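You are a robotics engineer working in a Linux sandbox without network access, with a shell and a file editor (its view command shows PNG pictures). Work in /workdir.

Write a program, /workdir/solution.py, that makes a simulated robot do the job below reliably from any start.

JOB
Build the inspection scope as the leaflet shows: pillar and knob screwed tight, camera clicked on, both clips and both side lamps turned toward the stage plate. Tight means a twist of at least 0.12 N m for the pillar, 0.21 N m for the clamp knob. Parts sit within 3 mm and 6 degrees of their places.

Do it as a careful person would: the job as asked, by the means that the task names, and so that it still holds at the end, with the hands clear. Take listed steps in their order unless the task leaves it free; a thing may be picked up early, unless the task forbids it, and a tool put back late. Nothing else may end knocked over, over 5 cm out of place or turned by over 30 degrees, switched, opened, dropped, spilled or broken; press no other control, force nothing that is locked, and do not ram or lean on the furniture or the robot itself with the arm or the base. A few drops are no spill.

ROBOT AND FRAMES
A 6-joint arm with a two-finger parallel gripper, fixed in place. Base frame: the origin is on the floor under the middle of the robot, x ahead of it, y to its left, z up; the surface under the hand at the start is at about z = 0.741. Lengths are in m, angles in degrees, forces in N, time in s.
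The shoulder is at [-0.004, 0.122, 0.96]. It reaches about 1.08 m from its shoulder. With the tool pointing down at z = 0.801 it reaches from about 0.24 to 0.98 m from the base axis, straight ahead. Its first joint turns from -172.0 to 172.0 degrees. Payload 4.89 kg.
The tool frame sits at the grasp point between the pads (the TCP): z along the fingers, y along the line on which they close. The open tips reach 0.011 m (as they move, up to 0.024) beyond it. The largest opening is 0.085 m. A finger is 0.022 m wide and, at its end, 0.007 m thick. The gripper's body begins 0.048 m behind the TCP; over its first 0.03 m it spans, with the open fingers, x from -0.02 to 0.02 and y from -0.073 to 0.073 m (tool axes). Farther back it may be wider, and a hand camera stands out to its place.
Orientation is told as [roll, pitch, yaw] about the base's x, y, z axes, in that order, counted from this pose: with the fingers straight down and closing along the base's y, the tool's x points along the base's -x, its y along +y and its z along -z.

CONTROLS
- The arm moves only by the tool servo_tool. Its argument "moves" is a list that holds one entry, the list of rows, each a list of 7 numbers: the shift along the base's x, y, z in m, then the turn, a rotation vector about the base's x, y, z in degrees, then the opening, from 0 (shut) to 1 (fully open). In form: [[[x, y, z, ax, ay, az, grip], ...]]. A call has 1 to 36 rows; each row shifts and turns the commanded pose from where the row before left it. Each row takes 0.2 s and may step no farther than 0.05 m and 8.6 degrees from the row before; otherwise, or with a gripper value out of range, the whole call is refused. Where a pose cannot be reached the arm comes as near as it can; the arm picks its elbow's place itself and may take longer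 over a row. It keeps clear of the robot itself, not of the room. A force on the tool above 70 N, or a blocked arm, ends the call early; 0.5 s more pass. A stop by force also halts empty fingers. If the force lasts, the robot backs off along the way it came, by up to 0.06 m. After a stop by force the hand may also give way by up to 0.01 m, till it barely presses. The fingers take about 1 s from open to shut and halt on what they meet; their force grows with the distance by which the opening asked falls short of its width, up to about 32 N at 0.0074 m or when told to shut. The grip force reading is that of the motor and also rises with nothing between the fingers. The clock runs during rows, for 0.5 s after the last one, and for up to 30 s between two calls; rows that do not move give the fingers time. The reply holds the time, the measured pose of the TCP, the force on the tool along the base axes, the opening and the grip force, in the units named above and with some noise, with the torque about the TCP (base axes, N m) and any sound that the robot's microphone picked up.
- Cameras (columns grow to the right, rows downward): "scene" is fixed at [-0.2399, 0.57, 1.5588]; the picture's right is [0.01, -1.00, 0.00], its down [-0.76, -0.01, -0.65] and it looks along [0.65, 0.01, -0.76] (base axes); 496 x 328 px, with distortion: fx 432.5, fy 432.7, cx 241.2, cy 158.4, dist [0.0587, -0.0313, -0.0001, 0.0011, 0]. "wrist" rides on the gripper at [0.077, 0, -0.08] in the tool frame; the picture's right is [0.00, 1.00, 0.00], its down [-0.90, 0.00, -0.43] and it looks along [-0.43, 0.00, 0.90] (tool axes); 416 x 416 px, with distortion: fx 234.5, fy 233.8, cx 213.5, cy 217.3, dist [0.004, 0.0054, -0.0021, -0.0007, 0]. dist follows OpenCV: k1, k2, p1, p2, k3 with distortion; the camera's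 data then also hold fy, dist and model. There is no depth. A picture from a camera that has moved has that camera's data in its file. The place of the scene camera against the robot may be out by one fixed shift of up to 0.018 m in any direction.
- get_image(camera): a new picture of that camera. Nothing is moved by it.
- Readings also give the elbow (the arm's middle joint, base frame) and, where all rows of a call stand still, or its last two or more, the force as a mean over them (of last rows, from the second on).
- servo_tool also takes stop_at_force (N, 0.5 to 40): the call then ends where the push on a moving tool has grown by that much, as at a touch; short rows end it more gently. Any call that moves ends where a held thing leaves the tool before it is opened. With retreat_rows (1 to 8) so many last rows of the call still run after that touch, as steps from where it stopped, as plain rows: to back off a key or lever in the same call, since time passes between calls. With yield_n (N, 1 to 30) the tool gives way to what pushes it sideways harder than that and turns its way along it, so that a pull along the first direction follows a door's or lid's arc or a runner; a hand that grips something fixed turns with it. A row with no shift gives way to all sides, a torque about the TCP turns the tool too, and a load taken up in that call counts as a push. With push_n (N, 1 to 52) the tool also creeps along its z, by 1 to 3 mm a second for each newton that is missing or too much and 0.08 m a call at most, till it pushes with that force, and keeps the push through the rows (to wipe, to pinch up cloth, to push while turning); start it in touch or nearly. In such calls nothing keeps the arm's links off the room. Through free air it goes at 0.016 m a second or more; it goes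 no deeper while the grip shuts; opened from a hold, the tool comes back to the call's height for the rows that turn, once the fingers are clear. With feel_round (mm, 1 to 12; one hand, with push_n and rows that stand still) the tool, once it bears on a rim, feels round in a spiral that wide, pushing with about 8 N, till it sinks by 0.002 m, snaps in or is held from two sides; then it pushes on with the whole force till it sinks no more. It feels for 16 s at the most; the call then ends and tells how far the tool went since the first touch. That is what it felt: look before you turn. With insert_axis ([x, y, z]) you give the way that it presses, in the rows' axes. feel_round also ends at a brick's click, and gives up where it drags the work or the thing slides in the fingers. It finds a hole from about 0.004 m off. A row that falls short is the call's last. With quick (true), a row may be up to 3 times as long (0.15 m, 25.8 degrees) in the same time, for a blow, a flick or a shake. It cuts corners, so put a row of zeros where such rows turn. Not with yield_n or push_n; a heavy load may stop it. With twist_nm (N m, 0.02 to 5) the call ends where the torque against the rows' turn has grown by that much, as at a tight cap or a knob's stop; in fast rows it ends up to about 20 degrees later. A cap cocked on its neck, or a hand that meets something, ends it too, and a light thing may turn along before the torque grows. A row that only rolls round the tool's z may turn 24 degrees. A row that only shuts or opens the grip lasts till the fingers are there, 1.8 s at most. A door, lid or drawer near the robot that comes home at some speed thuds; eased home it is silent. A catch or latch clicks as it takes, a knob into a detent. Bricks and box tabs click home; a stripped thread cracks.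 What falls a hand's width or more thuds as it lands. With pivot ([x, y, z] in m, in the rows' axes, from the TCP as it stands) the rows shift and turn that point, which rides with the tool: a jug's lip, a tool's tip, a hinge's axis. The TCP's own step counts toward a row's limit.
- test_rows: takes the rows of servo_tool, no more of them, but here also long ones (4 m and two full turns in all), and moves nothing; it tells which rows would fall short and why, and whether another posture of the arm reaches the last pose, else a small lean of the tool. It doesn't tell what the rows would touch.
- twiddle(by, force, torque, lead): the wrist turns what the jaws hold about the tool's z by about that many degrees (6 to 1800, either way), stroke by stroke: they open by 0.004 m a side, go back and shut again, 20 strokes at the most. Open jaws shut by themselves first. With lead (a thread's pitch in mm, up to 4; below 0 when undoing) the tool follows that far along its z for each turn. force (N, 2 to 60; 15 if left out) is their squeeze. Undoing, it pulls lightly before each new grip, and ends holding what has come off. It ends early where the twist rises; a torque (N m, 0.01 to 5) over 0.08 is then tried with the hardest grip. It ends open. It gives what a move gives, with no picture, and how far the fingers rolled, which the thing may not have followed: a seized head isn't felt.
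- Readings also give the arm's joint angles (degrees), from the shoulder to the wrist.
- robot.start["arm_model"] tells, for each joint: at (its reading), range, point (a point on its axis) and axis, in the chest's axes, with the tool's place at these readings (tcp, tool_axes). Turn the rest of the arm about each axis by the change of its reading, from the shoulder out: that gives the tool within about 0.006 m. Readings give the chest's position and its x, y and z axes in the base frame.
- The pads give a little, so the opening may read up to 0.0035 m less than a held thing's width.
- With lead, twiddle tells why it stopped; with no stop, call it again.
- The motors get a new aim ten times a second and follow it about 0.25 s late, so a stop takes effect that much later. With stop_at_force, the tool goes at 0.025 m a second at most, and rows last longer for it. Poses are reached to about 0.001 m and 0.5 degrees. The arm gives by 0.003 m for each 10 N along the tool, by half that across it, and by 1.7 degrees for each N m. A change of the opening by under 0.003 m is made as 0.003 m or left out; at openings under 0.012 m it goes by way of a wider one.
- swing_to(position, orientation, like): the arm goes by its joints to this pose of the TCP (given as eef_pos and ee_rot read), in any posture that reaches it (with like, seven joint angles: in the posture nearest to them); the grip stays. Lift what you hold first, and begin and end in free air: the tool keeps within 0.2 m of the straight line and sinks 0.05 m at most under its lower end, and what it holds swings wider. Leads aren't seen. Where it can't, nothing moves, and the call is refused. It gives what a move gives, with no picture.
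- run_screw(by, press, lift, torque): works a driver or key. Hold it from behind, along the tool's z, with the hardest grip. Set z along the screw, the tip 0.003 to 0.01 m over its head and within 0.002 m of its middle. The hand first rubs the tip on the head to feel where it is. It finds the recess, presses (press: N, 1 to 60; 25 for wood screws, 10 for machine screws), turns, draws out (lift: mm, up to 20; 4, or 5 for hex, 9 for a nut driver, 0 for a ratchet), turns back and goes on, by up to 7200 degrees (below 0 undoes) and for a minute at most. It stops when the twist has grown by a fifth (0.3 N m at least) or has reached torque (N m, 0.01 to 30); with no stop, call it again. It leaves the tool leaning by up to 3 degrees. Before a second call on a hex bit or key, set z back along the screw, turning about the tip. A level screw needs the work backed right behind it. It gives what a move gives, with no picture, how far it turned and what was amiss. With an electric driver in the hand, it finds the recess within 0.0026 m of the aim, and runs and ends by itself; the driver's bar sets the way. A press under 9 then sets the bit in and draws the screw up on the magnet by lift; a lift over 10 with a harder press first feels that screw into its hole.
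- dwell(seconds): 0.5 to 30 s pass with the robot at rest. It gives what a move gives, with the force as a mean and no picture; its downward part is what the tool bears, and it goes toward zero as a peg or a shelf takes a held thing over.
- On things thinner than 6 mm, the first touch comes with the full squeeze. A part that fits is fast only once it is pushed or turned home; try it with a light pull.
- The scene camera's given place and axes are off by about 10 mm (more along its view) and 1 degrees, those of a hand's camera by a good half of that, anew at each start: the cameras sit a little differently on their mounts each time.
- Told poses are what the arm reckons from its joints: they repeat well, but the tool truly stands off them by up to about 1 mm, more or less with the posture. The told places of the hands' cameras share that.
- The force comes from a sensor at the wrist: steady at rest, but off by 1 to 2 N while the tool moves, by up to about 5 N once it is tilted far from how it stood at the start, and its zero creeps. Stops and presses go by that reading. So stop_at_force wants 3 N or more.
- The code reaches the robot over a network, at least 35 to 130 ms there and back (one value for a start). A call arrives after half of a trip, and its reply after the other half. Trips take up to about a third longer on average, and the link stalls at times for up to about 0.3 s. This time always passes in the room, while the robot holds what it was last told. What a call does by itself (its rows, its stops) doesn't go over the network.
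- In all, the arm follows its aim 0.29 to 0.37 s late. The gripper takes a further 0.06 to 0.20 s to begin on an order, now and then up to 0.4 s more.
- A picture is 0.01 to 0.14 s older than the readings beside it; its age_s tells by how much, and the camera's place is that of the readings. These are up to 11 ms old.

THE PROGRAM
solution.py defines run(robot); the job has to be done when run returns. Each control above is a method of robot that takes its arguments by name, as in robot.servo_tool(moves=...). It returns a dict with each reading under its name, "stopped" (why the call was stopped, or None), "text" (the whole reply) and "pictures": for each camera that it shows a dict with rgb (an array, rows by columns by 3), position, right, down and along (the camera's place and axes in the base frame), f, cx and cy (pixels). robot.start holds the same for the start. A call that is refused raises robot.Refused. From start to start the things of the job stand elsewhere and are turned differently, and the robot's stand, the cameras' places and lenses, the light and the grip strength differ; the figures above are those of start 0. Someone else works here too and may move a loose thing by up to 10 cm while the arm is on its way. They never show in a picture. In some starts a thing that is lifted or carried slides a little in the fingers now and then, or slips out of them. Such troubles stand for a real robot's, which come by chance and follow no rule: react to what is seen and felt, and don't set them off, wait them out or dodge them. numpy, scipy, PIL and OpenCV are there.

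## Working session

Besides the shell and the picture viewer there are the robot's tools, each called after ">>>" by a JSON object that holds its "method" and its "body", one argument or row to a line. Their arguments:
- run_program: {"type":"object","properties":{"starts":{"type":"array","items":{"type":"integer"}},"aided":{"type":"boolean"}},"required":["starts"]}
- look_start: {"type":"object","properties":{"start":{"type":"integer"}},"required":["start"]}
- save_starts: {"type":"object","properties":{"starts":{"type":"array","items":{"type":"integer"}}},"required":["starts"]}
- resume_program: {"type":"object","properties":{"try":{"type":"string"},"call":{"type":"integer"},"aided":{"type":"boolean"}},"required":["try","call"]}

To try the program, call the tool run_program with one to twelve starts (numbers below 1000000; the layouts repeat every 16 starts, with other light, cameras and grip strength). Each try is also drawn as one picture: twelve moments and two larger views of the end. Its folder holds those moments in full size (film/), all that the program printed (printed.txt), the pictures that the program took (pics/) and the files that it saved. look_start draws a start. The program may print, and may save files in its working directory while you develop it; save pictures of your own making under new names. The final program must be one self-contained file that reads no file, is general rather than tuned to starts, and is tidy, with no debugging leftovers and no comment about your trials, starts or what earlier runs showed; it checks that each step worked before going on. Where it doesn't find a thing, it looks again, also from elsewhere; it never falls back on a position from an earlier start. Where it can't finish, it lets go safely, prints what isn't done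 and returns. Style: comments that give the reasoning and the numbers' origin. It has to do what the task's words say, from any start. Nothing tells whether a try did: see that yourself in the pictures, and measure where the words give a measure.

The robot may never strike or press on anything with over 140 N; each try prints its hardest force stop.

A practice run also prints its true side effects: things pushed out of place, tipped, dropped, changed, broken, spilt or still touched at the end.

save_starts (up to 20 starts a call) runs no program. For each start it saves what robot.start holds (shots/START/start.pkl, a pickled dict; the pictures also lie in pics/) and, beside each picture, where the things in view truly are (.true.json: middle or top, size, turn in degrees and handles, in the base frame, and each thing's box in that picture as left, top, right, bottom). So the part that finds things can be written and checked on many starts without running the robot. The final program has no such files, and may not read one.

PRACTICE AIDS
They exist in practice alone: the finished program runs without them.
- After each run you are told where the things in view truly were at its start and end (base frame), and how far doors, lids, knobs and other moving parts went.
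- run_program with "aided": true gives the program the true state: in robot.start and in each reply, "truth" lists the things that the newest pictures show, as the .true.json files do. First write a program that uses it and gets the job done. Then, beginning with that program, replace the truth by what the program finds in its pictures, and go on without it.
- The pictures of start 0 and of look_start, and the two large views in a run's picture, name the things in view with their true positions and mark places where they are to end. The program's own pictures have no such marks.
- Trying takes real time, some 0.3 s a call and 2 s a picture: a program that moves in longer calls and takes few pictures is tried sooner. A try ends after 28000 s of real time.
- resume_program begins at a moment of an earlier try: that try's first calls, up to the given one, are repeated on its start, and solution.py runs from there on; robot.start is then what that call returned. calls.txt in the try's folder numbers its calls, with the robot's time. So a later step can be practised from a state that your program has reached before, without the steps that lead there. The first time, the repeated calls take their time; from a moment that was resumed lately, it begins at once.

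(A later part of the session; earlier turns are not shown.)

```bash
cd /workdir && ls src dev runs | head -80 && wc -l src/*.py && cat src/10_geometry.py src/20_shapes.py
```

```text
dev:
cal.py
collect.py
data.py
fake.py
lib0.py
m
mount2.npy
mount7.npy
shapefit.py
sheet.py
t1.py
t10.py
t11.py
t12.py
t13.py
t14.py
t15.py
t2.py
t3.py
t4.py
t5.py
t6.py
t7.py
t8.py
t9.py
vis.py

runs:
002_start7
003_start7
004_start7
005_start7
006_start2
006_start7
007_start0
007_start2
008_start1
008_start3
008_start4
008_start5
008_start6
008_start7
008_start8
008_start9
009_start0
009_start10
009_start11
009_start12
009_start13
009_start14
009_start15
009_start2

src:
10_geometry.py
20_shapes.py
30_models.py
40_fit.py
45_find.py
50_arm.py
55_terrain.py
60_motion.py
   97 src/10_geometry.py
  128 src/20_shapes.py
   65 src/30_models.py
  167 src/40_fit.py
  214 src/45_find.py
  159 src/50_arm.py
   50 src/55_terrain.py
  180 src/60_motion.py
 1060 total
import functools

import cv2
import numpy as np
from scipy import ndimage
from scipy.spatial import ConvexHull, cKDTree
from scipy.spatial.transform import Rotation

MM = 0.001
X, Y, Z = np.eye(3)


# ---------------------------------------------------------------- poses (4 x 4 matrices)

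def unit(v):
    v = np.asarray(v, float)
    return v / np.maximum(np.linalg.norm(v, axis=-1, keepdims=True), 1e-12)


def pose(p=(0, 0, 0), R=None):
    T = np.eye(4)
    T[:3, 3] = p
    if R is not None:
        T[:3, :3] = R
    return T


def shift(x=0.0, y=0.0, z=0.0):
    return pose((x, y, z))


def turn(axis, degrees):
    return pose(R=Rotation.from_rotvec(unit(axis) * np.radians(degrees)).as_matrix())


def moved(T, by):
    """T shifted along the base's axes."""
    return pose(T[:3, 3] + by, T[:3, :3])


def inv(T):
    return pose(-T[:3, :3].T @ T[:3, 3], T[:3, :3].T)


def apply(T, points):
    return np.asarray(points, float) @ T[:3, :3].T + T[:3, 3]


def spread_out(poses, points):
    """The points at each of several poses."""
    return points @ poses[:, :3, :3].transpose(0, 2, 1) + poses[:, None, :3, 3]


def poses_of(positions, rotations):
    T = np.tile(np.eye(4), (len(positions), 1, 1))
    T[:, :3, 3], T[:, :3, :3] = positions, rotations
    return T


def turn_between(A, B):
    """The angle in degrees between the orientations of poses."""
    return np.degrees(np.arccos(np.clip(((A[..., :3, :3] * B[..., :3, :3]).sum((-1, -2)) - 1) / 2, -1, 1)))


def twisted(T, step):
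    """T after a small step (shift, rotation vector) in its own axes."""
    return T @ pose(step[:3], Rotation.from_rotvec(step[3:]).as_matrix())


def step_between(A, B):
    """The step that takes A to B, the reverse of twisted."""
    D = inv(A) @ B
    return np.r_[D[:3, 3], Rotation.from_matrix(D[:3, :3]).as_rotvec()]


def angle_between(a, b):
    return float(np.degrees(np.arctan2(np.linalg.norm(np.cross(a, b)), np.dot(a, b))))


def tilt_of(T):
    return angle_between(T[:3, 2], Z)


def yaw_of(T):
    return float(np.degrees(np.arctan2(T[1, 0], T[0, 0])))


def wrap(degrees):
    return (degrees + 180.0) % 360.0 - 180.0


def aligned(T, axis, about=(0, 0, 0)):
    """T with its z laid along axis by the shortest turn about one of its own points."""
    w = np.cross(T[:3, 2], axis)
    w = w if np.linalg.norm(w) > 1e-9 else T[:3, 0]
    R = turn(w, angle_between(T[:3, 2], axis))[:3, :3] @ T[:3, :3]
    return pose(apply(T, about) - R @ np.asarray(about, float), R)


# ---------------------------------------------------------------- shapes
# A solid is a grid of points, rows along its profile and columns round it, given in mm.

def lathe(profile, at=(0, 0, 0), lean=0.0):
    """A turned solid. The profile (radius, height) runs outward at the foot, then up, then inward."""
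    profile = np.array(profile, float)
    n = 48 if profile[:, 0].max() > 17 else 32 if profile[:, 0].max() > 6 else 20
    a = np.arange(n) * 2 * np.pi / n
    r = profile[:, :1] * (1 + 0.25 * (np.pi / n) ** 2)      # centres the polygon on the true circle
    grid = np.stack([r * np.cos(a), r * np.sin(a), profile[:, 1:] + 0 * a], -1)
    return apply(pose(at) @ turn(Y, lean), grid)


def tube(bore, outer, z0, z1, at=(0, 0, 0), chamfer=0.0):
    top = [(bore + chamfer, z1), (bore, z1 - chamfer)] if chamfer else [(bore, z1)]
    return lathe([(bore, z0), (outer, z0), (outer, z1)] + top + [(bore, z0)], at)


def block(xs, ys, zs, corner=0.0):
    """A box whose upright edges may be rounded."""
    outline = []
    for k, (i, j) in enumerate(((1, 1), (0, 1), (0, 0), (1, 0))):
        middle = np.array([xs[i], ys[j]]) - corner * (np.array([i, j]) * 2 - 1)
        for a in np.radians(90 * k + (np.linspace(0, 90, 6) if corner else np.zeros(1))):
            outline.append(middle + corner * np.array([np.cos(a), np.sin(a)]))
    outline = np.array(outline)
    centre = outline * 0 + outline.mean(0)
    rows = ((centre, zs[0]), (outline, zs[0]), (outline, zs[1]), (centre, zs[1]))
    return np.array([np.c_[xy, np.full(len(xy), z)] for xy, z in rows], float)


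def hose(path, radius):
    """A round rod along a path of (x, z) points."""
    path = np.array([(x, 0, z) for x, z in path], float)
    across = np.cross(Y, unit(np.gradient(path, axis=0)))
    a = np.arange(16)[None, :, None] * np.pi / 8
    return path[:, None] + radius * (across[:, None] * np.cos(a) + Y * np.sin(a))


def within(points, grid, margin):
    """Which points lie inside the outline of an upright solid, seen from above."""
    hull = cv2.convexHull(grid.reshape(-1, 3)[:, :2].astype(np.float32))
    return np.array([cv2.pointPolygonTest(hull, (float(x), float(y)), True) > -margin for x, y, _ in points])


class Shape:
    """A part's model: triangles (to tell what hides what), points on its edges (to fit it to
    pictures) and points on its skin (for colours and clearances). solids: (colour, grid) pairs;
    fused: the solids are one flat casting, so their edges end where they run into each other."""

    def __init__(self, solids, fused=False, pitch=1.5):
        edges, triangles, skins = [], [], []
        for k, (colour, grid) in enumerate(solids):
            a, b, c, d = grid[:-1], np.roll(grid, -1, 1)[:-1], np.roll(grid, -1, 1)[1:], grid[1:]
            normal = unit(np.cross(c - a, d - b))
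            tri = np.r_[np.stack([a, b, c], 2).reshape(-1, 3, 3), np.stack([a, c, d], 2).reshape(-1, 3, 3)]
            cross = np.cross(tri[:, 1] - tri[:, 0], tri[:, 2] - tri[:, 0])
            area = np.linalg.norm(cross, axis=1) / 2
            triangles.append(tri[area > 1e-6])
            skins.append(self._skin(tri, cross, area, 1.7 * pitch, k))
            first = 0 if np.allclose(grid[0], grid[-1]) else 1
            start = np.r_[a[first:].reshape(-1, 3), a.reshape(-1, 3)]
            end = np.r_[b[first:].reshape(-1, 3), d.reshape(-1, 3)]
            n1 = np.r_[normal[first:].reshape(-1, 3), normal.reshape(-1, 3)]
            n2 = np.r_[np.roll(normal, 1, 0)[first:].reshape(-1, 3), np.roll(normal, 1, 1).reshape(-1, 3)]
            length = np.linalg.norm(end - start, axis=1)
            real = (length > 1e-6) & ((n1 * n2).sum(1) < 0.9999)
            count = np.ceil(length / pitch).astype(int) * real
            i = np.repeat(np.arange(len(count)), count)
            along = (np.arange(len(i)) - np.repeat(np.cumsum(count) - count, count) + 0.5) / count[i]
            points = start[i] + (end - start)[i] * along[:, None]
            keep = np.ones(len(i), bool)
            for other in (g for j, (_, g) in enumerate(solids) if fused and j != k):
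                keep &= ~within(points, other, 0.05)
            edges.append(np.c_[points * MM, unit(end - start)[i], n1[i], n2[i], length[i] / count[i] * MM,
                               np.full(len(i), k)][keep])
        e, s = np.concatenate(edges), np.concatenate(skins)
        self.points, self.tangents, self.n1, self.n2 = e[:, 0:3], e[:, 3:6], e[:, 6:9], e[:, 9:12]
        self.lengths, self.solid = e[:, 12], e[:, 13].astype(int)
        self.sharp = (self.n1 * self.n2).sum(1) < np.cos(np.radians(35))
        self.lottery = (np.arange(len(e)) * 0.6180339887) % 1.0      # thins edge points out evenly
        self.triangles = np.concatenate(triangles) * MM
        self.triangle_solid = np.repeat(np.arange(len(solids)), [len(t) for t in triangles])
        volumes = np.linalg.det(self.triangles)
        self.mass_centre = volumes @ self.triangles.sum(1) / 4 / volumes.sum()
        self.skin, self.skin_normals, self.skin_solid = s[:, :3] * MM, s[:, 3:6], s[:, 6].astype(int)
        self.colours = np.array([colour for colour, _ in solids])
        self.corners = np.unique(self.triangles.reshape(-1, 3).round(5), axis=0)
        self.middle = (self.corners.min(0) + self.corners.max(0)) / 2
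        self.radius = np.linalg.norm(self.corners - self.middle, axis=1).max()

    @staticmethod
    def _skin(tri, cross, area, pitch, solid):
        n = max(8, int(area.sum() / pitch ** 2))
        k = np.arange(n) + 0.5
        i = np.searchsorted(np.cumsum(area), k / n * area.sum())
        u, v = np.sqrt((k * 0.7548776662) % 1.0)[:, None], ((k * 0.5698402910) % 1.0)[:, None]
        points = tri[i, 0] * (1 - u) + tri[i, 1] * u * (1 - v) + tri[i, 2] * u * v
        return np.c_[points, unit(cross[i]), np.full(n, solid)]

    def resting(self, down):
        """The pose in which it comes to rest on the level z = 0 when put down with this side."""
        faces, down = ConvexHull(self.corners).equations, unit(down)
        depth = -(faces[:, :3] @ self.mass_centre + faces[:, 3])
        for _ in range(8):                                   # it tips onto the face under its centre of mass
            down = faces[np.argmax(faces[:, :3] @ down / depth), :3]
        T = inv(aligned(np.eye(4), -down))
        return moved(T, -np.r_[apply(T, self.middle)[:2], apply(T, self.corners)[:, 2].min()])

    def hides(self, eye, points):
        """Which points the shape hides from the eye (all in its own frame)."""
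        rays = points - eye
        reach = np.linalg.norm(rays, axis=1)
        near = np.linalg.norm(np.cross(rays / reach[:, None], self.middle - eye), axis=1) < self.radius
        hidden = np.zeros(len(points), bool)
        if near.any():
            a, b, c = (self.triangles[:, k] - eye for k in range(3))
            bc = np.cross(b, c)
            det = (a * bc).sum(1)
            f = det < -1e-13                                 # the triangles that face the eye
            a, b, c, det = a[f], b[f], c[f], det[f, None]
            r = rays[near].astype(np.float32)
            u, v, w = (r @ (m / det).T.astype(np.float32) for m in (bc[f], np.cross(c, a), np.cross(a, b)))
            ahead = (1 + 0.6 * MM / reach[near, None]).astype(np.float32)
            hidden[near] = ((np.minimum(np.minimum(u, v), w) >= 0) & (u + v + w > ahead)).any(1)
        return hidden
```

```bash
cd /workdir && cat src/30_models.py src/40_fit.py
```

```text
# ---------------------------------------------------------------- the parts
# All measures in mm, fitted to close pictures of the parts. A part's z is its axis, from its foot.
# The base's frame lies on its top, with the label toward -y.

STAGE_AT, PILLAR_AT, ROD_AT = (0, -22, 0), (0, 58, 0), (0, 88, 0)
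CLIPS_AT, LAMPS_AT = ((48, -22, 0), (-48, -22, 0)), ((68, 24, 0), (-68, 24, 0))


def arm_shape(colour, height, bore, outer):
    """The ring lamp and the lens arm: a ring 80 mm ahead of the pillar's eye, the rod's eye 30 mm behind."""
    return Shape([(colour, tube(bore, outer, 0, height, (0, -80, 0), 1)),
                  (colour, tube(10.4, 16, 0, height, chamfer=1)),
                  (colour, tube(4.4, 9, 0, height, (0, 30, 0), 1)),
                  (colour, block((-10.8, 10.8), (-77 + bore, -11.7), (0, height))),
                  (colour, block((-6, 6), (13, 24), (0, height)))], fused=True)


def lamp_shape():
    t = np.linspace(0, 1, 9)[:, None]
    knots = np.array([(0, 40), (0, 57.5), (0.8, 67.5), (13.3, 67.4)])
    neck = (1 - t) ** 3 * knots[0] + 3 * t * (1 - t) * ((1 - t) * knots[1] + t * knots[2]) + t ** 3 * knots[3]
    return Shape([("black", lathe([(0, 0), (3.9, 0), (3.9, 13), (7.4, 13), (7.4, 37), (3, 40), (0, 40)])),
                  ("steel", hose(neck, 2.3)),
                  ("black", lathe([(0, 0), (3.5, 0), (6.9, 3.5), (6.9, 17.7), (0, 17.7)], (13.3, 0, 67.4), 126.5))])


SHAPES = {
    "base": Shape([("white", block((-84.6, 84.6), (-101.6, 101.6), (-14, 0), 13.7)),
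                   ("white", tube(30.2, 33, 0, 3.2, STAGE_AT)),
                   ("steel", lathe([(0, 0), (4, 0), (4, 11), (3, 12), (0, 12)], PILLAR_AT)),
                   ("white", tube(4.3, 8, 0, 22, ROD_AT))]
                  + [("white", tube(3, 7, 0, 8, at)) for at in CLIPS_AT]
                  + [("black", tube(4.8, 9, 0, 14, at)) for at in LAMPS_AT]),
    "pillar": Shape([("steel", lathe([(0, 0), (10, 0), (10, 127), (9, 128), (3, 128), (3, 147.3),
                                      (2.3, 148), (0, 148)]))]),
    "rod": Shape([("steel", lathe([(0, 0), (4, 0), (4, 131.2), (3.2, 132), (0, 132)]))]),
    "plate": Shape([("black", lathe([(0, 0), (28.9, 0), (28.9, 8), (0, 8)]))]),
    "long sleeve": Shape([("black", tube(10.4, 15, 0, 60, chamfer=1))]),
    "short sleeve": Shape([("black", tube(10.4, 15, 0, 30, chamfer=1))]),
    "clip": Shape([("steel", lathe([(0, 0), (2.3, 0), (2.3, 7.3), (5.5, 7.3), (5.5, 19.5), (4.8, 21.8), (0, 21.8)])),
                   ("steel", block((0, 32.1), (-4.5, 4.5), (7.4, 8.3)))]),
    "ring lamp": arm_shape("white", 18, 22, 36),
    "lens arm": arm_shape("blue", 22, 19.4, 26),
    "washer": Shape([("steel", tube(3.8, 15, 0, 6, chamfer=1))]),
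    "knob": Shape([("blue", lathe([(0, 0), (9, 0), (9, 13.5), (16, 13.5), (16, 25.4), (14.4, 27), (0, 27)]))]),
    "lamp": lamp_shape(),
    "lens": Shape([("black", lathe([(0, 0), (19, 0), (19, 48), (23, 48), (23, 72.8), (21.8, 74), (0, 74)])),
                   ("steel", tube(11.6, 17, 74, 94, chamfer=1))]),
    "adapter": Shape([("brass", lathe([(0, 0), (11, 0), (11, 16), (16, 16), (16, 36), (12, 36), (12, 40), (0, 40)]))]),
    "camera": Shape([("red", block((-23, 23), (-23, 23), (6, 46), 4)), ("black", tube(13, 17, 0, 6))]),
}

# The workplace, in the frame of the mat's top: x to the right, y to the back.
MAT_SIZE, MAT_THICKNESS, MAT_LEVEL = np.array([0.774, 0.636]), 3 * MM, 0.742
MAT = Shape([("teal", block((-387, 387), (-318, 318), (-3, 0)))], pitch=8)
TRAY = Shape([("tray", block((-121.8, 121.8), (-134.9, 134.9), (-5, 0), 6)), ("tray", tube(4.3, 7.4, 0, 22.4, (24, 100.4, 0)))]
             + [("tray", tube(2.7, 6, 0, 9, (x, -109, 0))) for x in (-98, -24)]
             + [("tray", tube(4.2, 7.4, 0, 14, (x, -49, 0))) for x in (-98, -24)])
ON_TRAY = {"pillar": (87.7, 100.4, 0), "rod": (24, 100.4, 0), "washer": (88, -109, 7)}      # the kit's own places
LEAFLET = Shape([("white", apply(turn(X, -26), block((-210.5, 210.5), (0, 2), (0, 297))))], pitch=6)
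LEAFLET_ROOM = Shape([("white", block((-214, 214), (y, 200), (0, min(2.05 * (y + 5), 270)))) for y in range(0, 130, 5)], pitch=40)
SURROUNDINGS = Shape([("wall", block((490, 700), (-700, 700), (0, 1500))),
                      ("other kit", block((-700, -470), (-700, 700), (0, 40)))], pitch=200)


# ---------------------------------------------------------------- pictures, and fitting shapes to them

class View:
    """A picture with its camera. told is the camera's pose as the robot gives it, mount the
    correction to that, and blind the pixels that the fingers cover."""

    def __init__(self, picture, mount=None, blind=None):
        axes = np.array([picture["right"], picture["down"], picture["along"]], float).T
        self.told = pose(picture["position"], Rotation.from_matrix(axes).as_matrix())
        self.T = self.told if mount is None else self.told @ mount
        self.rgb = np.asarray(picture["rgb"], np.uint8)
        self.focal = np.array([picture["f"], picture.get("fy", picture["f"])], float)
        self.centre = np.array([picture["cx"], picture["cy"]], float) - 0.5      # counted from pixel middles
        self.dist = np.array(picture.get("dist", np.zeros(5)), float)
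        self.smooth = cv2.GaussianBlur(self.rgb.astype(np.float32), (0, 0), 0.6)
        self.blind = np.zeros(self.rgb.shape[:2], bool) if blind is None else blind

    @property
    def eye(self):
        return self.T[:3, 3]

    def pixels(self, c):
        """Pixels of points given in the camera's frame."""
        depth = np.maximum(c[..., 2], 1e-3)
        x, y = np.clip(c[..., 0] / depth, -1.8, 1.8), np.clip(c[..., 1] / depth, -1.8, 1.8)
        k1, k2, p1, p2, k3 = self.dist
        r = np.minimum(x * x + y * y, 2.2)
        g = 1 + r * (k1 + r * (k2 + r * k3))
        return np.stack([x * g + 2 * p1 * x * y + p2 * (r + 2 * x * x),
                         y * g + 2 * p2 * x * y + p1 * (r + 2 * y * y)], -1) * self.focal + self.centre

    def project(self, points):
        return self.pixels(apply(inv(self.T), points))

    def rays(self, uv):
        K = np.array([[self.focal[0], 0, self.centre[0]], [0, self.focal[1], self.centre[1]], [0, 0, 1]])
        xy = cv2.undistortPoints(np.asarray(uv, float).reshape(-1, 1, 2), K, self.dist).reshape(-1, 2)
        return np.c_[xy, np.ones(len(xy))] @ self.T[:3, :3].T

    def on_level(self, uv, z):
        rays = self.rays(uv)
        return self.eye + rays * ((z - self.eye[2]) / np.minimum(rays[:, 2], -1e-3))[:, None]

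    def shows(self, uv, border=3):
        h, w = self.blind.shape
        u, v = np.round(uv[..., 0]).astype(int), np.round(uv[..., 1]).astype(int)
        inside = (u >= border) & (u < w - border) & (v >= border) & (v < h - border)
        return inside & ~self.blind[np.clip(v, 0, h - 1), np.clip(u, 0, w - 1)]


def sample(image, uv):
    """The image's values at an array of pixel places."""
    flat = uv.reshape(-1, 2).astype(np.float32)
    padded = np.r_[flat, np.zeros((-len(flat) % 512 + 512, 2), np.float32)].reshape(-1, 512, 2)
    values = cv2.remap(image, padded, None, cv2.INTER_LINEAR, borderMode=cv2.BORDER_REPLICATE)
    return values.reshape((-1,) + image.shape[2:])[:len(flat)].reshape(uv.shape[:-1] + image.shape[2:])


class Body:
    """A shape at a pose."""

    def __init__(self, shape, T, name=""):
        self.shape, self.T, self.name = shape, T, name

    @property
    def middle(self):
        return apply(self.T, self.shape.middle)

    def hides(self, eye, points):
        back = inv(self.T)
        return self.shape.hides(apply(back, eye), apply(back, points))


class Edges:
    """The edge points of a body that a view shows: index into the shape, pixel, normal in the
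    picture (outward on the outline), and whether the point is on an outline."""

    def __init__(self, index, uv, normal, outline):
        self.index, self.uv, self.normal, self.outline = index, uv, normal, outline


def visible_edges(view, body, others=(), spacing=2.5):
    s, C = body.shape, inv(view.T) @ body.T
    eye = inv(C)[:3, 3]
    sight = eye - s.points
    front1, front2 = (sight * s.n1).sum(1) > 0, (sight * s.n2).sum(1) > 0
    i = np.nonzero((front1 != front2) | (s.sharp & front1 & front2))[0]
    c = apply(C, s.points[i])
    uv = view.pixels(c)
    along = view.pixels(c + s.tangents[i] @ C[:3, :3].T * 0.1 * MM) - uv
    size = np.linalg.norm(along, axis=1) * s.lengths[i] / (0.1 * MM)
    keep = (s.lottery[i] < size / spacing) & view.shows(uv) & (c[:, 2] > 0.02)
    keep[keep] = ~s.hides(eye, s.points[i[keep]])
    for other in others:
        keep[keep] = ~other.hides(view.eye, apply(body.T, s.points[i[keep]]))
    i, c, uv, along = i[keep], c[keep], uv[keep], unit(along[keep])
    normal = np.c_[along[:, 1], -along[:, 0]]
    outward = view.pixels(c + (s.n1[i] + s.n2[i]) @ C[:3, :3].T * 0.1 * MM) - uv
    normal *= np.where((normal * outward).sum(1) < 0, -1.0, 1.0)[:, None]
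    return Edges(i, uv, normal, (front1 != front2)[i])


def steps_across(view, e, reach):
    """Looks along each edge point's normal. Gives the offsets (pixels) and contrasts of the
    three strongest steps of colour within reach."""
    t = np.arange(-reach - 1.0, reach + 1.01, 0.5)
    line = e.uv[:, None] + e.normal[:, None] * t[None, :, None]
    side = e.normal[:, None, ::-1] * (0.8, -0.8)
    profile = (sample(view.smooth, line + side) + sample(view.smooth, line - side)) / 2
    slope = np.linalg.norm(profile[:, 2:] - profile[:, :-2], axis=2)
    level = profile[:, 1:-1].mean(2)
    left, mid, right = slope[:, :-2], slope[:, 1:-1], slope[:, 2:]
    contrast = mid / (level[:, 1:-1] + 25.0) * ((mid > left) & (mid >= right)) * view.shows(line[:, 2:-2], 1)
    offset = t[2:-2] + 0.25 * np.clip((left - right) / np.minimum(left - 2 * mid + right, -1e-6), -1, 1)
    best = np.argsort(-contrast, axis=1)[:, :3]
    return np.take_along_axis(offset, best, 1), np.take_along_axis(contrast, best, 1)


class Match:
    """A body's edges in one view, with the steps of colour near them."""

    def __init__(self, view, body, others, reach):
        self.view, self.body = view, body
        self.e = visible_edges(view, body, others)
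        self.points = body.shape.points[self.e.index]
        self.offsets, contrast = steps_across(view, self.e, reach)
        self.trust = contrast ** 2 / (contrast ** 2 + 0.07 ** 2)      # grain alone gives about 0.02

    def equations(self, scale):
        """Residuals (pixels) to the likeliest step, their weights, and their derivatives by a
        small step of the body and of the camera, each in its own axes."""
        C = inv(self.view.T) @ self.body.T
        c = apply(C, self.points)
        shifted = ((self.view.pixels(c) - self.e.uv) * self.e.normal).sum(1)
        residuals = self.offsets - shifted[:, None]
        weights = self.trust / (1 + (residuals / scale) ** 2) ** 2
        k = np.arange(len(c)), weights.argmax(1)
        g = self.e.normal * self.view.focal / c[:, 2:]
        g = np.c_[g, -(g * c[:, :2]).sum(1) / c[:, 2]]
        gb = g @ C[:3, :3]
        return residuals[k], weights[k], np.c_[gb, np.cross(self.points, gb)], -np.c_[g, np.cross(c, g)]


# Neighbouring edge points share their errors, so each counts as if it were good to a pixel only.
def spread(mm, degrees):
    """The weight matrix of a belief about a pose: its spreads along and about the body's axes."""
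    return np.diag(1 / np.r_[np.ones(3) * mm * MM, np.radians(np.ones(3) * degrees)] ** 2)


def fit(body, views, others=(), weight=None, belief=None, reaches=(6, 3, 2)):
    """Moves the body until its edges lie on the pictures' edges, held toward the believed pose
    by weight. Gives the share of its edge points that found their edge."""
    belief = body.T if belief is None else belief
    weight = spread(10, 20) if weight is None else weight
    for reach in reaches:
        matches = [Match(view, body, others, reach) for view in views]
        for scale in np.geomspace(reach, reach / 2.5, 4):
            H, b = weight.copy(), -weight @ step_between(belief, body.T)
            for m in matches:
                r, w, J, _ = m.equations(scale)
                H += (J.T * w) @ J
                b += (J.T * w) @ r
            body.T = twisted(body.T, np.linalg.solve(H, b))
    found = np.concatenate([m.equations(1.2)[1] for m in matches])
    return float(found.sum() / max(len(found), 12))
```

```bash
cd /workdir && cat src/45_find.py dev/t15.py dev/data.py
```

```text
# ---------------------------------------------------------------- finding things

def ramp(x, zero, one):
    return np.clip((x - zero) / (one - zero), 0, 1)


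def tints(rgb):
    """Log brightness, log green/red and log blue/green. Light and colour cast only add to these."""
    r, g, b = cv2.split(cv2.GaussianBlur(rgb.astype(np.float32), (0, 0), 0.9) + 4)
    return np.dstack([np.log((r + g + b) / 3), np.log(g / r), np.log(b / g)])


def mat_tint(views):
    """The tints of the mat, the only large teal thing, as one camera shows them."""
    t = np.concatenate([tints(v.rgb)[~v.blind] for v in views])
    return np.median(t[(t[:, 1] > 0.15) & (np.abs(t[:, 2]) < 0.22)], axis=0)


def paint(view, mat):
    """Gives the view a map for each colour, from 0 to 1. The numbers are tints measured against the mat's."""
    light, a, c = cv2.split(tints(view.rgb) - mat.astype(np.float32))

    def near(a0, c0, inner, outer):
        return ramp(np.hypot(a - a0, c - c0), outer, inner)

    around = tints(cv2.medianBlur(view.rgb, 41)) - mat
    odd = np.maximum(ramp(np.abs(light - around[..., 0]), 0.06, 0.2),
                     ramp(np.hypot(a - around[..., 1], c - around[..., 2]), 0.02, 0.06))
    view.colours = {
        "teal": near(0, 0, 0.07, 0.14),
        "wood": near(-0.6, -0.32, 0.08, 0.16),
        "tray": near(-0.31, 0, 0.03, 0.06) * ramp(light, -0.6, -0.3),
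        "white": near(-0.36, -0.06, 0.04, 0.08) * ramp(light, -0.1, 0.25),
        "black": near(-0.3, 0, 0.15, 0.3) * ramp(light, -0.2, -0.5),
        "blue": ramp(c, 0.1, 0.2),
        "brass": ramp(c, -0.45, -0.65) * ramp(a, -1.1, -0.9),
        "red": ramp(a, -0.75, -0.95) * ramp(c, -0.5, -0.35),
        "steel": odd * near(-0.33, -0.04, 0.2, 0.4),      # a mirror: greyish, and unlike what is around it
    }
    view.colours = {name: m.astype(np.float32) for name, m in view.colours.items()}
    return view


def silhouette(view, body, first_solid=0):
    """The pixels that a body covers, from one of its solids on."""
    mask = np.zeros(view.blind.shape, np.uint8)
    c = apply(inv(view.T) @ body.T, body.shape.triangles[body.shape.triangle_solid >= first_solid])
    c = c[(c[:, :, 2].min(1) > 0.02) & (np.linalg.det(c) < 0)]
    for corners in np.round(view.pixels(c) * 8).astype(np.int32):
        cv2.fillConvexPoly(mask, corners, 1, shift=3)
    return mask


def find_rectangle(views, inside, outside, size, around, reach, pitch, yaws):
    """The level rectangle that holds the most of one colour and the least of the others, within
    reach of a pose and at its height."""
    steps = np.arange(-reach, reach, pitch)
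    grid = apply(around, np.stack([*np.meshgrid(steps, steps), np.zeros((len(steps),) * 2)], -1))
    votes, count = 0.0, 0.3
    for view in views:
        c = apply(inv(view.T), grid)
        uv = view.pixels(c)
        seen = view.shows(uv) & (c[..., 2] > 0.05)
        votes += seen * sample(view.colours[inside] - sum(view.colours[name] for name in outside), uv)
        count += seen
    votes, found = (votes / count).astype(np.float32), []
    for yaw in yaws:
        M = cv2.getRotationMatrix2D((reach / pitch,) * 2, float(yaw), 1)
        box = tuple(int(n) | 1 for n in np.asarray(size) / pitch)
        _, best, _, at = cv2.minMaxLoc(cv2.blur(cv2.warpAffine(votes, M, votes.shape), box))
        found.append((best, yaw, *(cv2.invertAffineTransform(M) @ (*at, 1) * pitch - reach)))
    best, yaw, x, y = max(found)
    return around @ shift(x, y) @ turn(Z, yaw), best


def showing(body, views, most=4):
    """The nearest views that show most of a body."""
    points = apply(body.T, body.shape.skin[::max(1, len(body.shape.skin) // 30)])
    ranked = []
    for view in views:
        share = view.shows(view.project(points)).mean() * (apply(inv(view.T), body.middle)[2] > 0.03)
        if share > 0.4:
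            ranked.append((np.linalg.norm(view.eye - body.middle) / share, len(ranked), view))
    return [view for _, _, view in sorted(ranked)[:most]]


def likeness(body, views, others=()):
    """How well views bear a body out, from 0 to 1: its edges must be there, running the right way,
    and its faces must have its colours."""
    s, edges, colours = body.shape, [np.zeros(0)], [np.zeros(0)]
    pick = np.arange(0, len(s.skin), max(1, len(s.skin) // 120))
    for view in views:
        m = Match(view, body, others, 2)
        residuals, weights = m.equations(1.3)[:2]
        at, n = m.e.uv + m.e.normal * residuals[:, None], m.e.normal
        across, along = (((sample(view.smooth, at + d) - sample(view.smooth, at - d)) ** 2).sum(1)
                         for d in (n * 0.8, n[:, ::-1] * (0.8, -0.8)))
        edges.append(weights * across / (across + 2 * along + 1e-3))
        eye, points = apply(inv(body.T), view.eye), apply(body.T, s.skin[pick])
        uv = view.project(points)
        seen = ((unit(eye - s.skin[pick]) * s.skin_normals[pick]).sum(1) > 0.3) & view.shows(uv)
        seen[seen] = ~s.hides(eye, s.skin[pick[seen]])
        for other in others:
            seen[seen] = ~other.hides(view.eye, points[seen])
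        names = s.colours[s.skin_solid[pick]]
        colours += [sample(view.colours[name], uv[seen & (names == name)]) for name in set(s.colours)]
    edges, colours = np.concatenate(edges), np.concatenate(colours)
    return float(edges.sum() / (len(edges) + 5) * (0.3 + 0.7 * ramp(colours.sum() / (len(colours) + 1), 0, 0.55)))


def neighbours(body, bodies, reach=0.12):
    return [b for b in bodies if b is not body and b.shape is not MAT
            and np.linalg.norm(b.middle - body.middle) < b.shape.radius + body.shape.radius + reach]


class Finder:
    """Searches a stretch of the bench in a set of views. Colours, looked up at several heights, give
    the likely places of a shape in each of its resting poses; its edges then decide between them."""
    PITCH = 3 * MM
    HEIGHTS = np.array([0, 6, 12, 20, 30, 45, 65, 90, 120]) * MM

    def __init__(self, views, mat, middle=(0, -0.04), half=(0.51, 0.34)):
        self.views, self.mat = views, mat
        xs, ys = (np.arange(m - h, m + h, self.PITCH) for m, h in zip(middle, half))
        self.grid = np.stack([*np.meshgrid(xs, ys), np.zeros((len(ys), len(xs)))], -1)
        self.free = [v.shows(np.moveaxis(np.indices(v.blind.shape)[::-1], 0, -1)).astype(np.float32) for v in views]
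        self.known, self.places = [], {}

    def explain(self, body):
        """Takes a known body's pixels out of the evidence. Things may lie on the slab of the base or the tray."""
        self.known.append(body)
        for view, free in zip(self.views, self.free):
            mask = silhouette(view, body, int(body.name in ("base", "tray")))
            free[cv2.dilate(mask, np.ones((3, 3), np.uint8)) > 0] = 0

    def evidence(self, colour, level):
        if level not in self.places:
            c = [apply(inv(v.T) @ self.mat, self.grid + Z * self.HEIGHTS[level]) for v in self.views]
            self.places[level] = [(v.pixels(p).astype(np.float32), (p[..., 2] > 0.05) * 0.1 / (p * p).sum(-1))
                                  for v, p in zip(self.views, c)]
        total, count = 0.0, 0.25
        for view, free, (uv, weight) in zip(self.views, self.free, self.places[level]):
            total += weight * cv2.remap(view.colours[colour] * free, uv, None, cv2.INTER_LINEAR)
            count += weight * cv2.remap(free, uv, None, cv2.INTER_LINEAR)
        return (total / count).astype(np.float32)

    def template(self, shape, rest):
        """(x, y, level, colour, weight): points on the shape count for it, points just beside it against."""
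        skin, normals = apply(rest, shape.skin), shape.skin_normals @ rest[:3, :3].T
        names = shape.colours[shape.skin_solid]
        upper = np.nonzero(normals[:, 2] > -0.3)[0]
        on = upper[np.linspace(0, len(upper) - 1, 36).astype(int)]
        inner = skin[on] - normals[on] * 2 * MM
        near = cKDTree(skin[:, :2])
        low, high = skin.min(0)[:2] - 0.012, skin.max(0)[:2] + 0.012
        beside = np.stack(np.meshgrid(*(np.arange(a, b, 2 * MM) for a, b in zip(low, high))), -1).reshape(-1, 2)
        distance, nearest = near.query(beside)
        ring = np.nonzero((distance > 6 * MM) & (distance < 9 * MM))[0]
        ring = ring[np.linspace(0, len(ring) - 1, 24).astype(int)]
        tops = [skin[i, 2].max() for i in near.query_ball_point(skin[nearest[ring], :2], 4 * MM)]
        rows = [(*p, name, 1 / 36) for p, name in zip(inner, names[on])]
        rows += [(*p, z, name, -0.7 / 24) for p, z, name in zip(beside[ring], tops, names[nearest[ring]])]
        return [(x, y, int(np.abs(self.HEIGHTS - z).argmin()), name, w) for x, y, z, name, w in rows]

    def guesses(self, shape, rests, spots):
        """Poses on the mat's level at the likeliest spots, a few for each."""
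        pad, maps, layers, poses = 50, {}, [], []
        rows, columns = self.grid.shape[:2]
        for rest, yaws in rests:
            template = self.template(shape, rest)
            for _, _, level, colour, _ in template:
                if (colour, level) not in maps:
                    maps[colour, level] = np.pad(self.evidence(colour, level), pad)
            for yaw in yaws:
                R, score = turn(Z, yaw), np.zeros((rows, columns), np.float32)
                for x, y, level, colour, weight in template:
                    j, i = np.round(R[:2, :2] @ (x, y) / self.PITCH).astype(int) + pad
                    score += np.float32(weight) * maps[colour, level][i:i + rows, j:j + columns]
                layers.append(score)
                poses.append(R @ rest)
        best, found = functools.reduce(np.maximum, layers), []
        floor = max(0.06, 0.3 * best.max())
        for _ in range(spots):
            i, j = np.unravel_index(best.argmax(), best.shape)
            if best[i, j] < floor:
                break
            window = np.s_[max(i - 3, 0):i + 4, max(j - 3, 0):j + 4]
            peaks, kept = np.array([layer[window].max() for layer in layers]), []
            for k in np.argsort(-peaks):
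                if peaks[k] > 0.6 * peaks.max() and len(kept) < 8 and all(turn_between(poses[k], T) > 35 for T in kept):
                    kept.append(poses[k])
                    place = self.grid[window].reshape(-1, 3)[layers[k][window].argmax()]
                    found.append(self.mat @ moved(poses[k], place))
            best[max(i - 5, 0):i + 6, max(j - 5, 0):j + 6] = 0
        return found

    def find(self, name, shape, rests, floor, spots=4):
        """Bodies that may be this part, the likeliest first, each with its likeness.
        floor: the terrain of what it may lie on."""
        found = []
        for T in self.guesses(shape, rests, spots):
            points = apply(T, shape.skin[::3])
            body = Body(shape, moved(T, -Z * np.percentile(floor.above(points) - (points[:, 2] - points[:, 2].min()), 50)), name)
            views, others = showing(body, self.views), neighbours(body, self.known)
            if views:
                upright = body.T[:3, :3].T                    # the spreads below are along the base's axes
                frame = np.kron(np.eye(2), upright)
                fit(body, views, others, frame @ spread((6, 6, 1.5), (3, 3, 15)) @ frame.T,
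                    reaches=(12, 7, 4, 2) if shape.radius > 0.06 else (5, 3, 2))
                body.likeness = likeness(body, views, others)
                found.append(body)
        return sorted(found, key=lambda b: -b.likeness)
exec(open('/workdir/dev/data.py').read())
NAMES={'scope base':'base','stage plate':'plate','stage clip':'clip','side lamp':'lamp','guide rod':'rod','top washer':'washer','zoom lens':'lens','camera adapter':'adapter','clamp knob':'knob','video camera':'camera'}
ROUND={'pillar','rod','plate','long sleeve','short sleeve','washer','knob','lens','adapter'}
DOWNS={'clip':[(0.25,0,-1),Y,-Y],'lamp':[Y,-Y],'adapter':[-Z,X]}
def rests(n):
    S=SHAPES[n];return [(S.resting(d),[0] if n in ROUND and abs(d[2])==1 else range(0,90 if n=='camera' else 360,10 if S.radius>0.06 else 15)) for d in DOWNS.get(n,[-Z])]
for k in map(int,sys.argv[1:]):
    t0=time.time();L=loadk(k);V=L['V']['survey'];ref=mat_tint(V)
    for v in V: paint(v,ref)
    mat,q=find_rectangle(V,'teal',['wood'],MAT_SIZE,L['mat'],0.48,0.002,np.arange(-3,3.1,.5))
    tr,qt=find_rectangle(V,'tray',['wood','teal'],(.2436,.2698),mat@shift(0,0,.005),0.5,0.003,np.arange(-90,90,1.5))
    best=[]
    for a in (0,180):
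        b=Body(TRAY,tr@turn(Z,a),'tray');fit(b,showing(b,V),weight=spread((5,5,1),(.2,.2,2)),reaches=(5,3,2));best.append((likeness(b,showing(b,V)),a,b))
    tray=max(best)[2]
    leaf=Body(LEAFLET,L['leaf'],'leaflet');ql=fit(leaf,V,weight=spread((30,30,1),(.5,.5,5)),reaches=(14,8,4,2))
    print(k,'mat %.2f'%q,round(yaw_of(mat),1),'tray %.2f'%qt,[round(b[0],2) for b in best],'leaf %.2f'%ql,fmt(inv(L['leaf'])@leaf.T)[[0,1,5]])
    F=Finder(V,mat);F.explain(leaf);F.explain(tray)
    floor=Terrain(mat,[Body(MAT,mat),tray])
    out=[]
    for n in ON_TRAY:
        b=Body(SHAPES[n],tray.T@pose(np.array(ON_TRAY[n])*MM),n);vs=showing(b,V);fit(b,vs,weight=spread(1,1),reaches=(2,));F.explain(b);out.append('%s %.2f'%(n,likeness(b,vs)))
    for n in ['base','camera','lens arm','knob','adapter','ring lamp','lens','long sleeve','plate','short sleeve','lamp','lamp','clip','clip']:
        R=F.find(n,SHAPES[n],rests(n),floor,spots=10 if n=='clip' else 3)
        T=[np.array(t['centre']) for t in L['things'] if NAMES.get(t['name'],t['name'])==n]
        if not R: out.append(n+' NONE');continue
        b=R[0];F.explain(b);e=min([np.linalg.norm(b.middle-c) for c in T],default=0)*1000
        nxt=[r.likeness for r in R if min([np.linalg.norm(r.middle-c) for c in T+[b.middle]])>0.015]
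        out.append('%s %.2f/%.2f%s'%(n,b.likeness,max(nxt,default=0),' ERR%.0f'%e if e>3 else ''))
    print('   ',', '.join(out),'%.0fs'%(time.time()-t0))
exec(open('/workdir/dev/shapefit.py').read())
import os,time
def loadk(k,mount=True):
    L=pickle.load(open(sorted(glob.glob(f'/workdir/runs/00[89]_start{k}/log.pkl'))[-1],'rb'))
    d=np.median([r['picture']['position']-(told_pose(r['last'])@LENS)[:3,3] for r in L['log']],axis=0)
    f=f'/workdir/dev/m/{k}.npy';M=np.load(f) if mount and os.path.exists(f) else np.eye(4)
    V={}
    for r in L['log']:
        p=dict(r['picture']);p['position']=p['position']-d
        v=View(p,M);v.tool=v.told@inv(LENS);v.opening=r['last']['gripper_width'];v.blind=blind_spots(v,v.tool,v.opening);v.tag=r['tag'];v.read=told_pose(r['last'])
        V.setdefault(r['tag'],[]).append(v)
    L['V']=V;L['d']=d;L['M']=M;L['all']=[v for vs in V.values() for v in vs]
    return L
def truth(L,name): return [t for t in L['things'] if t['name']==name]
```

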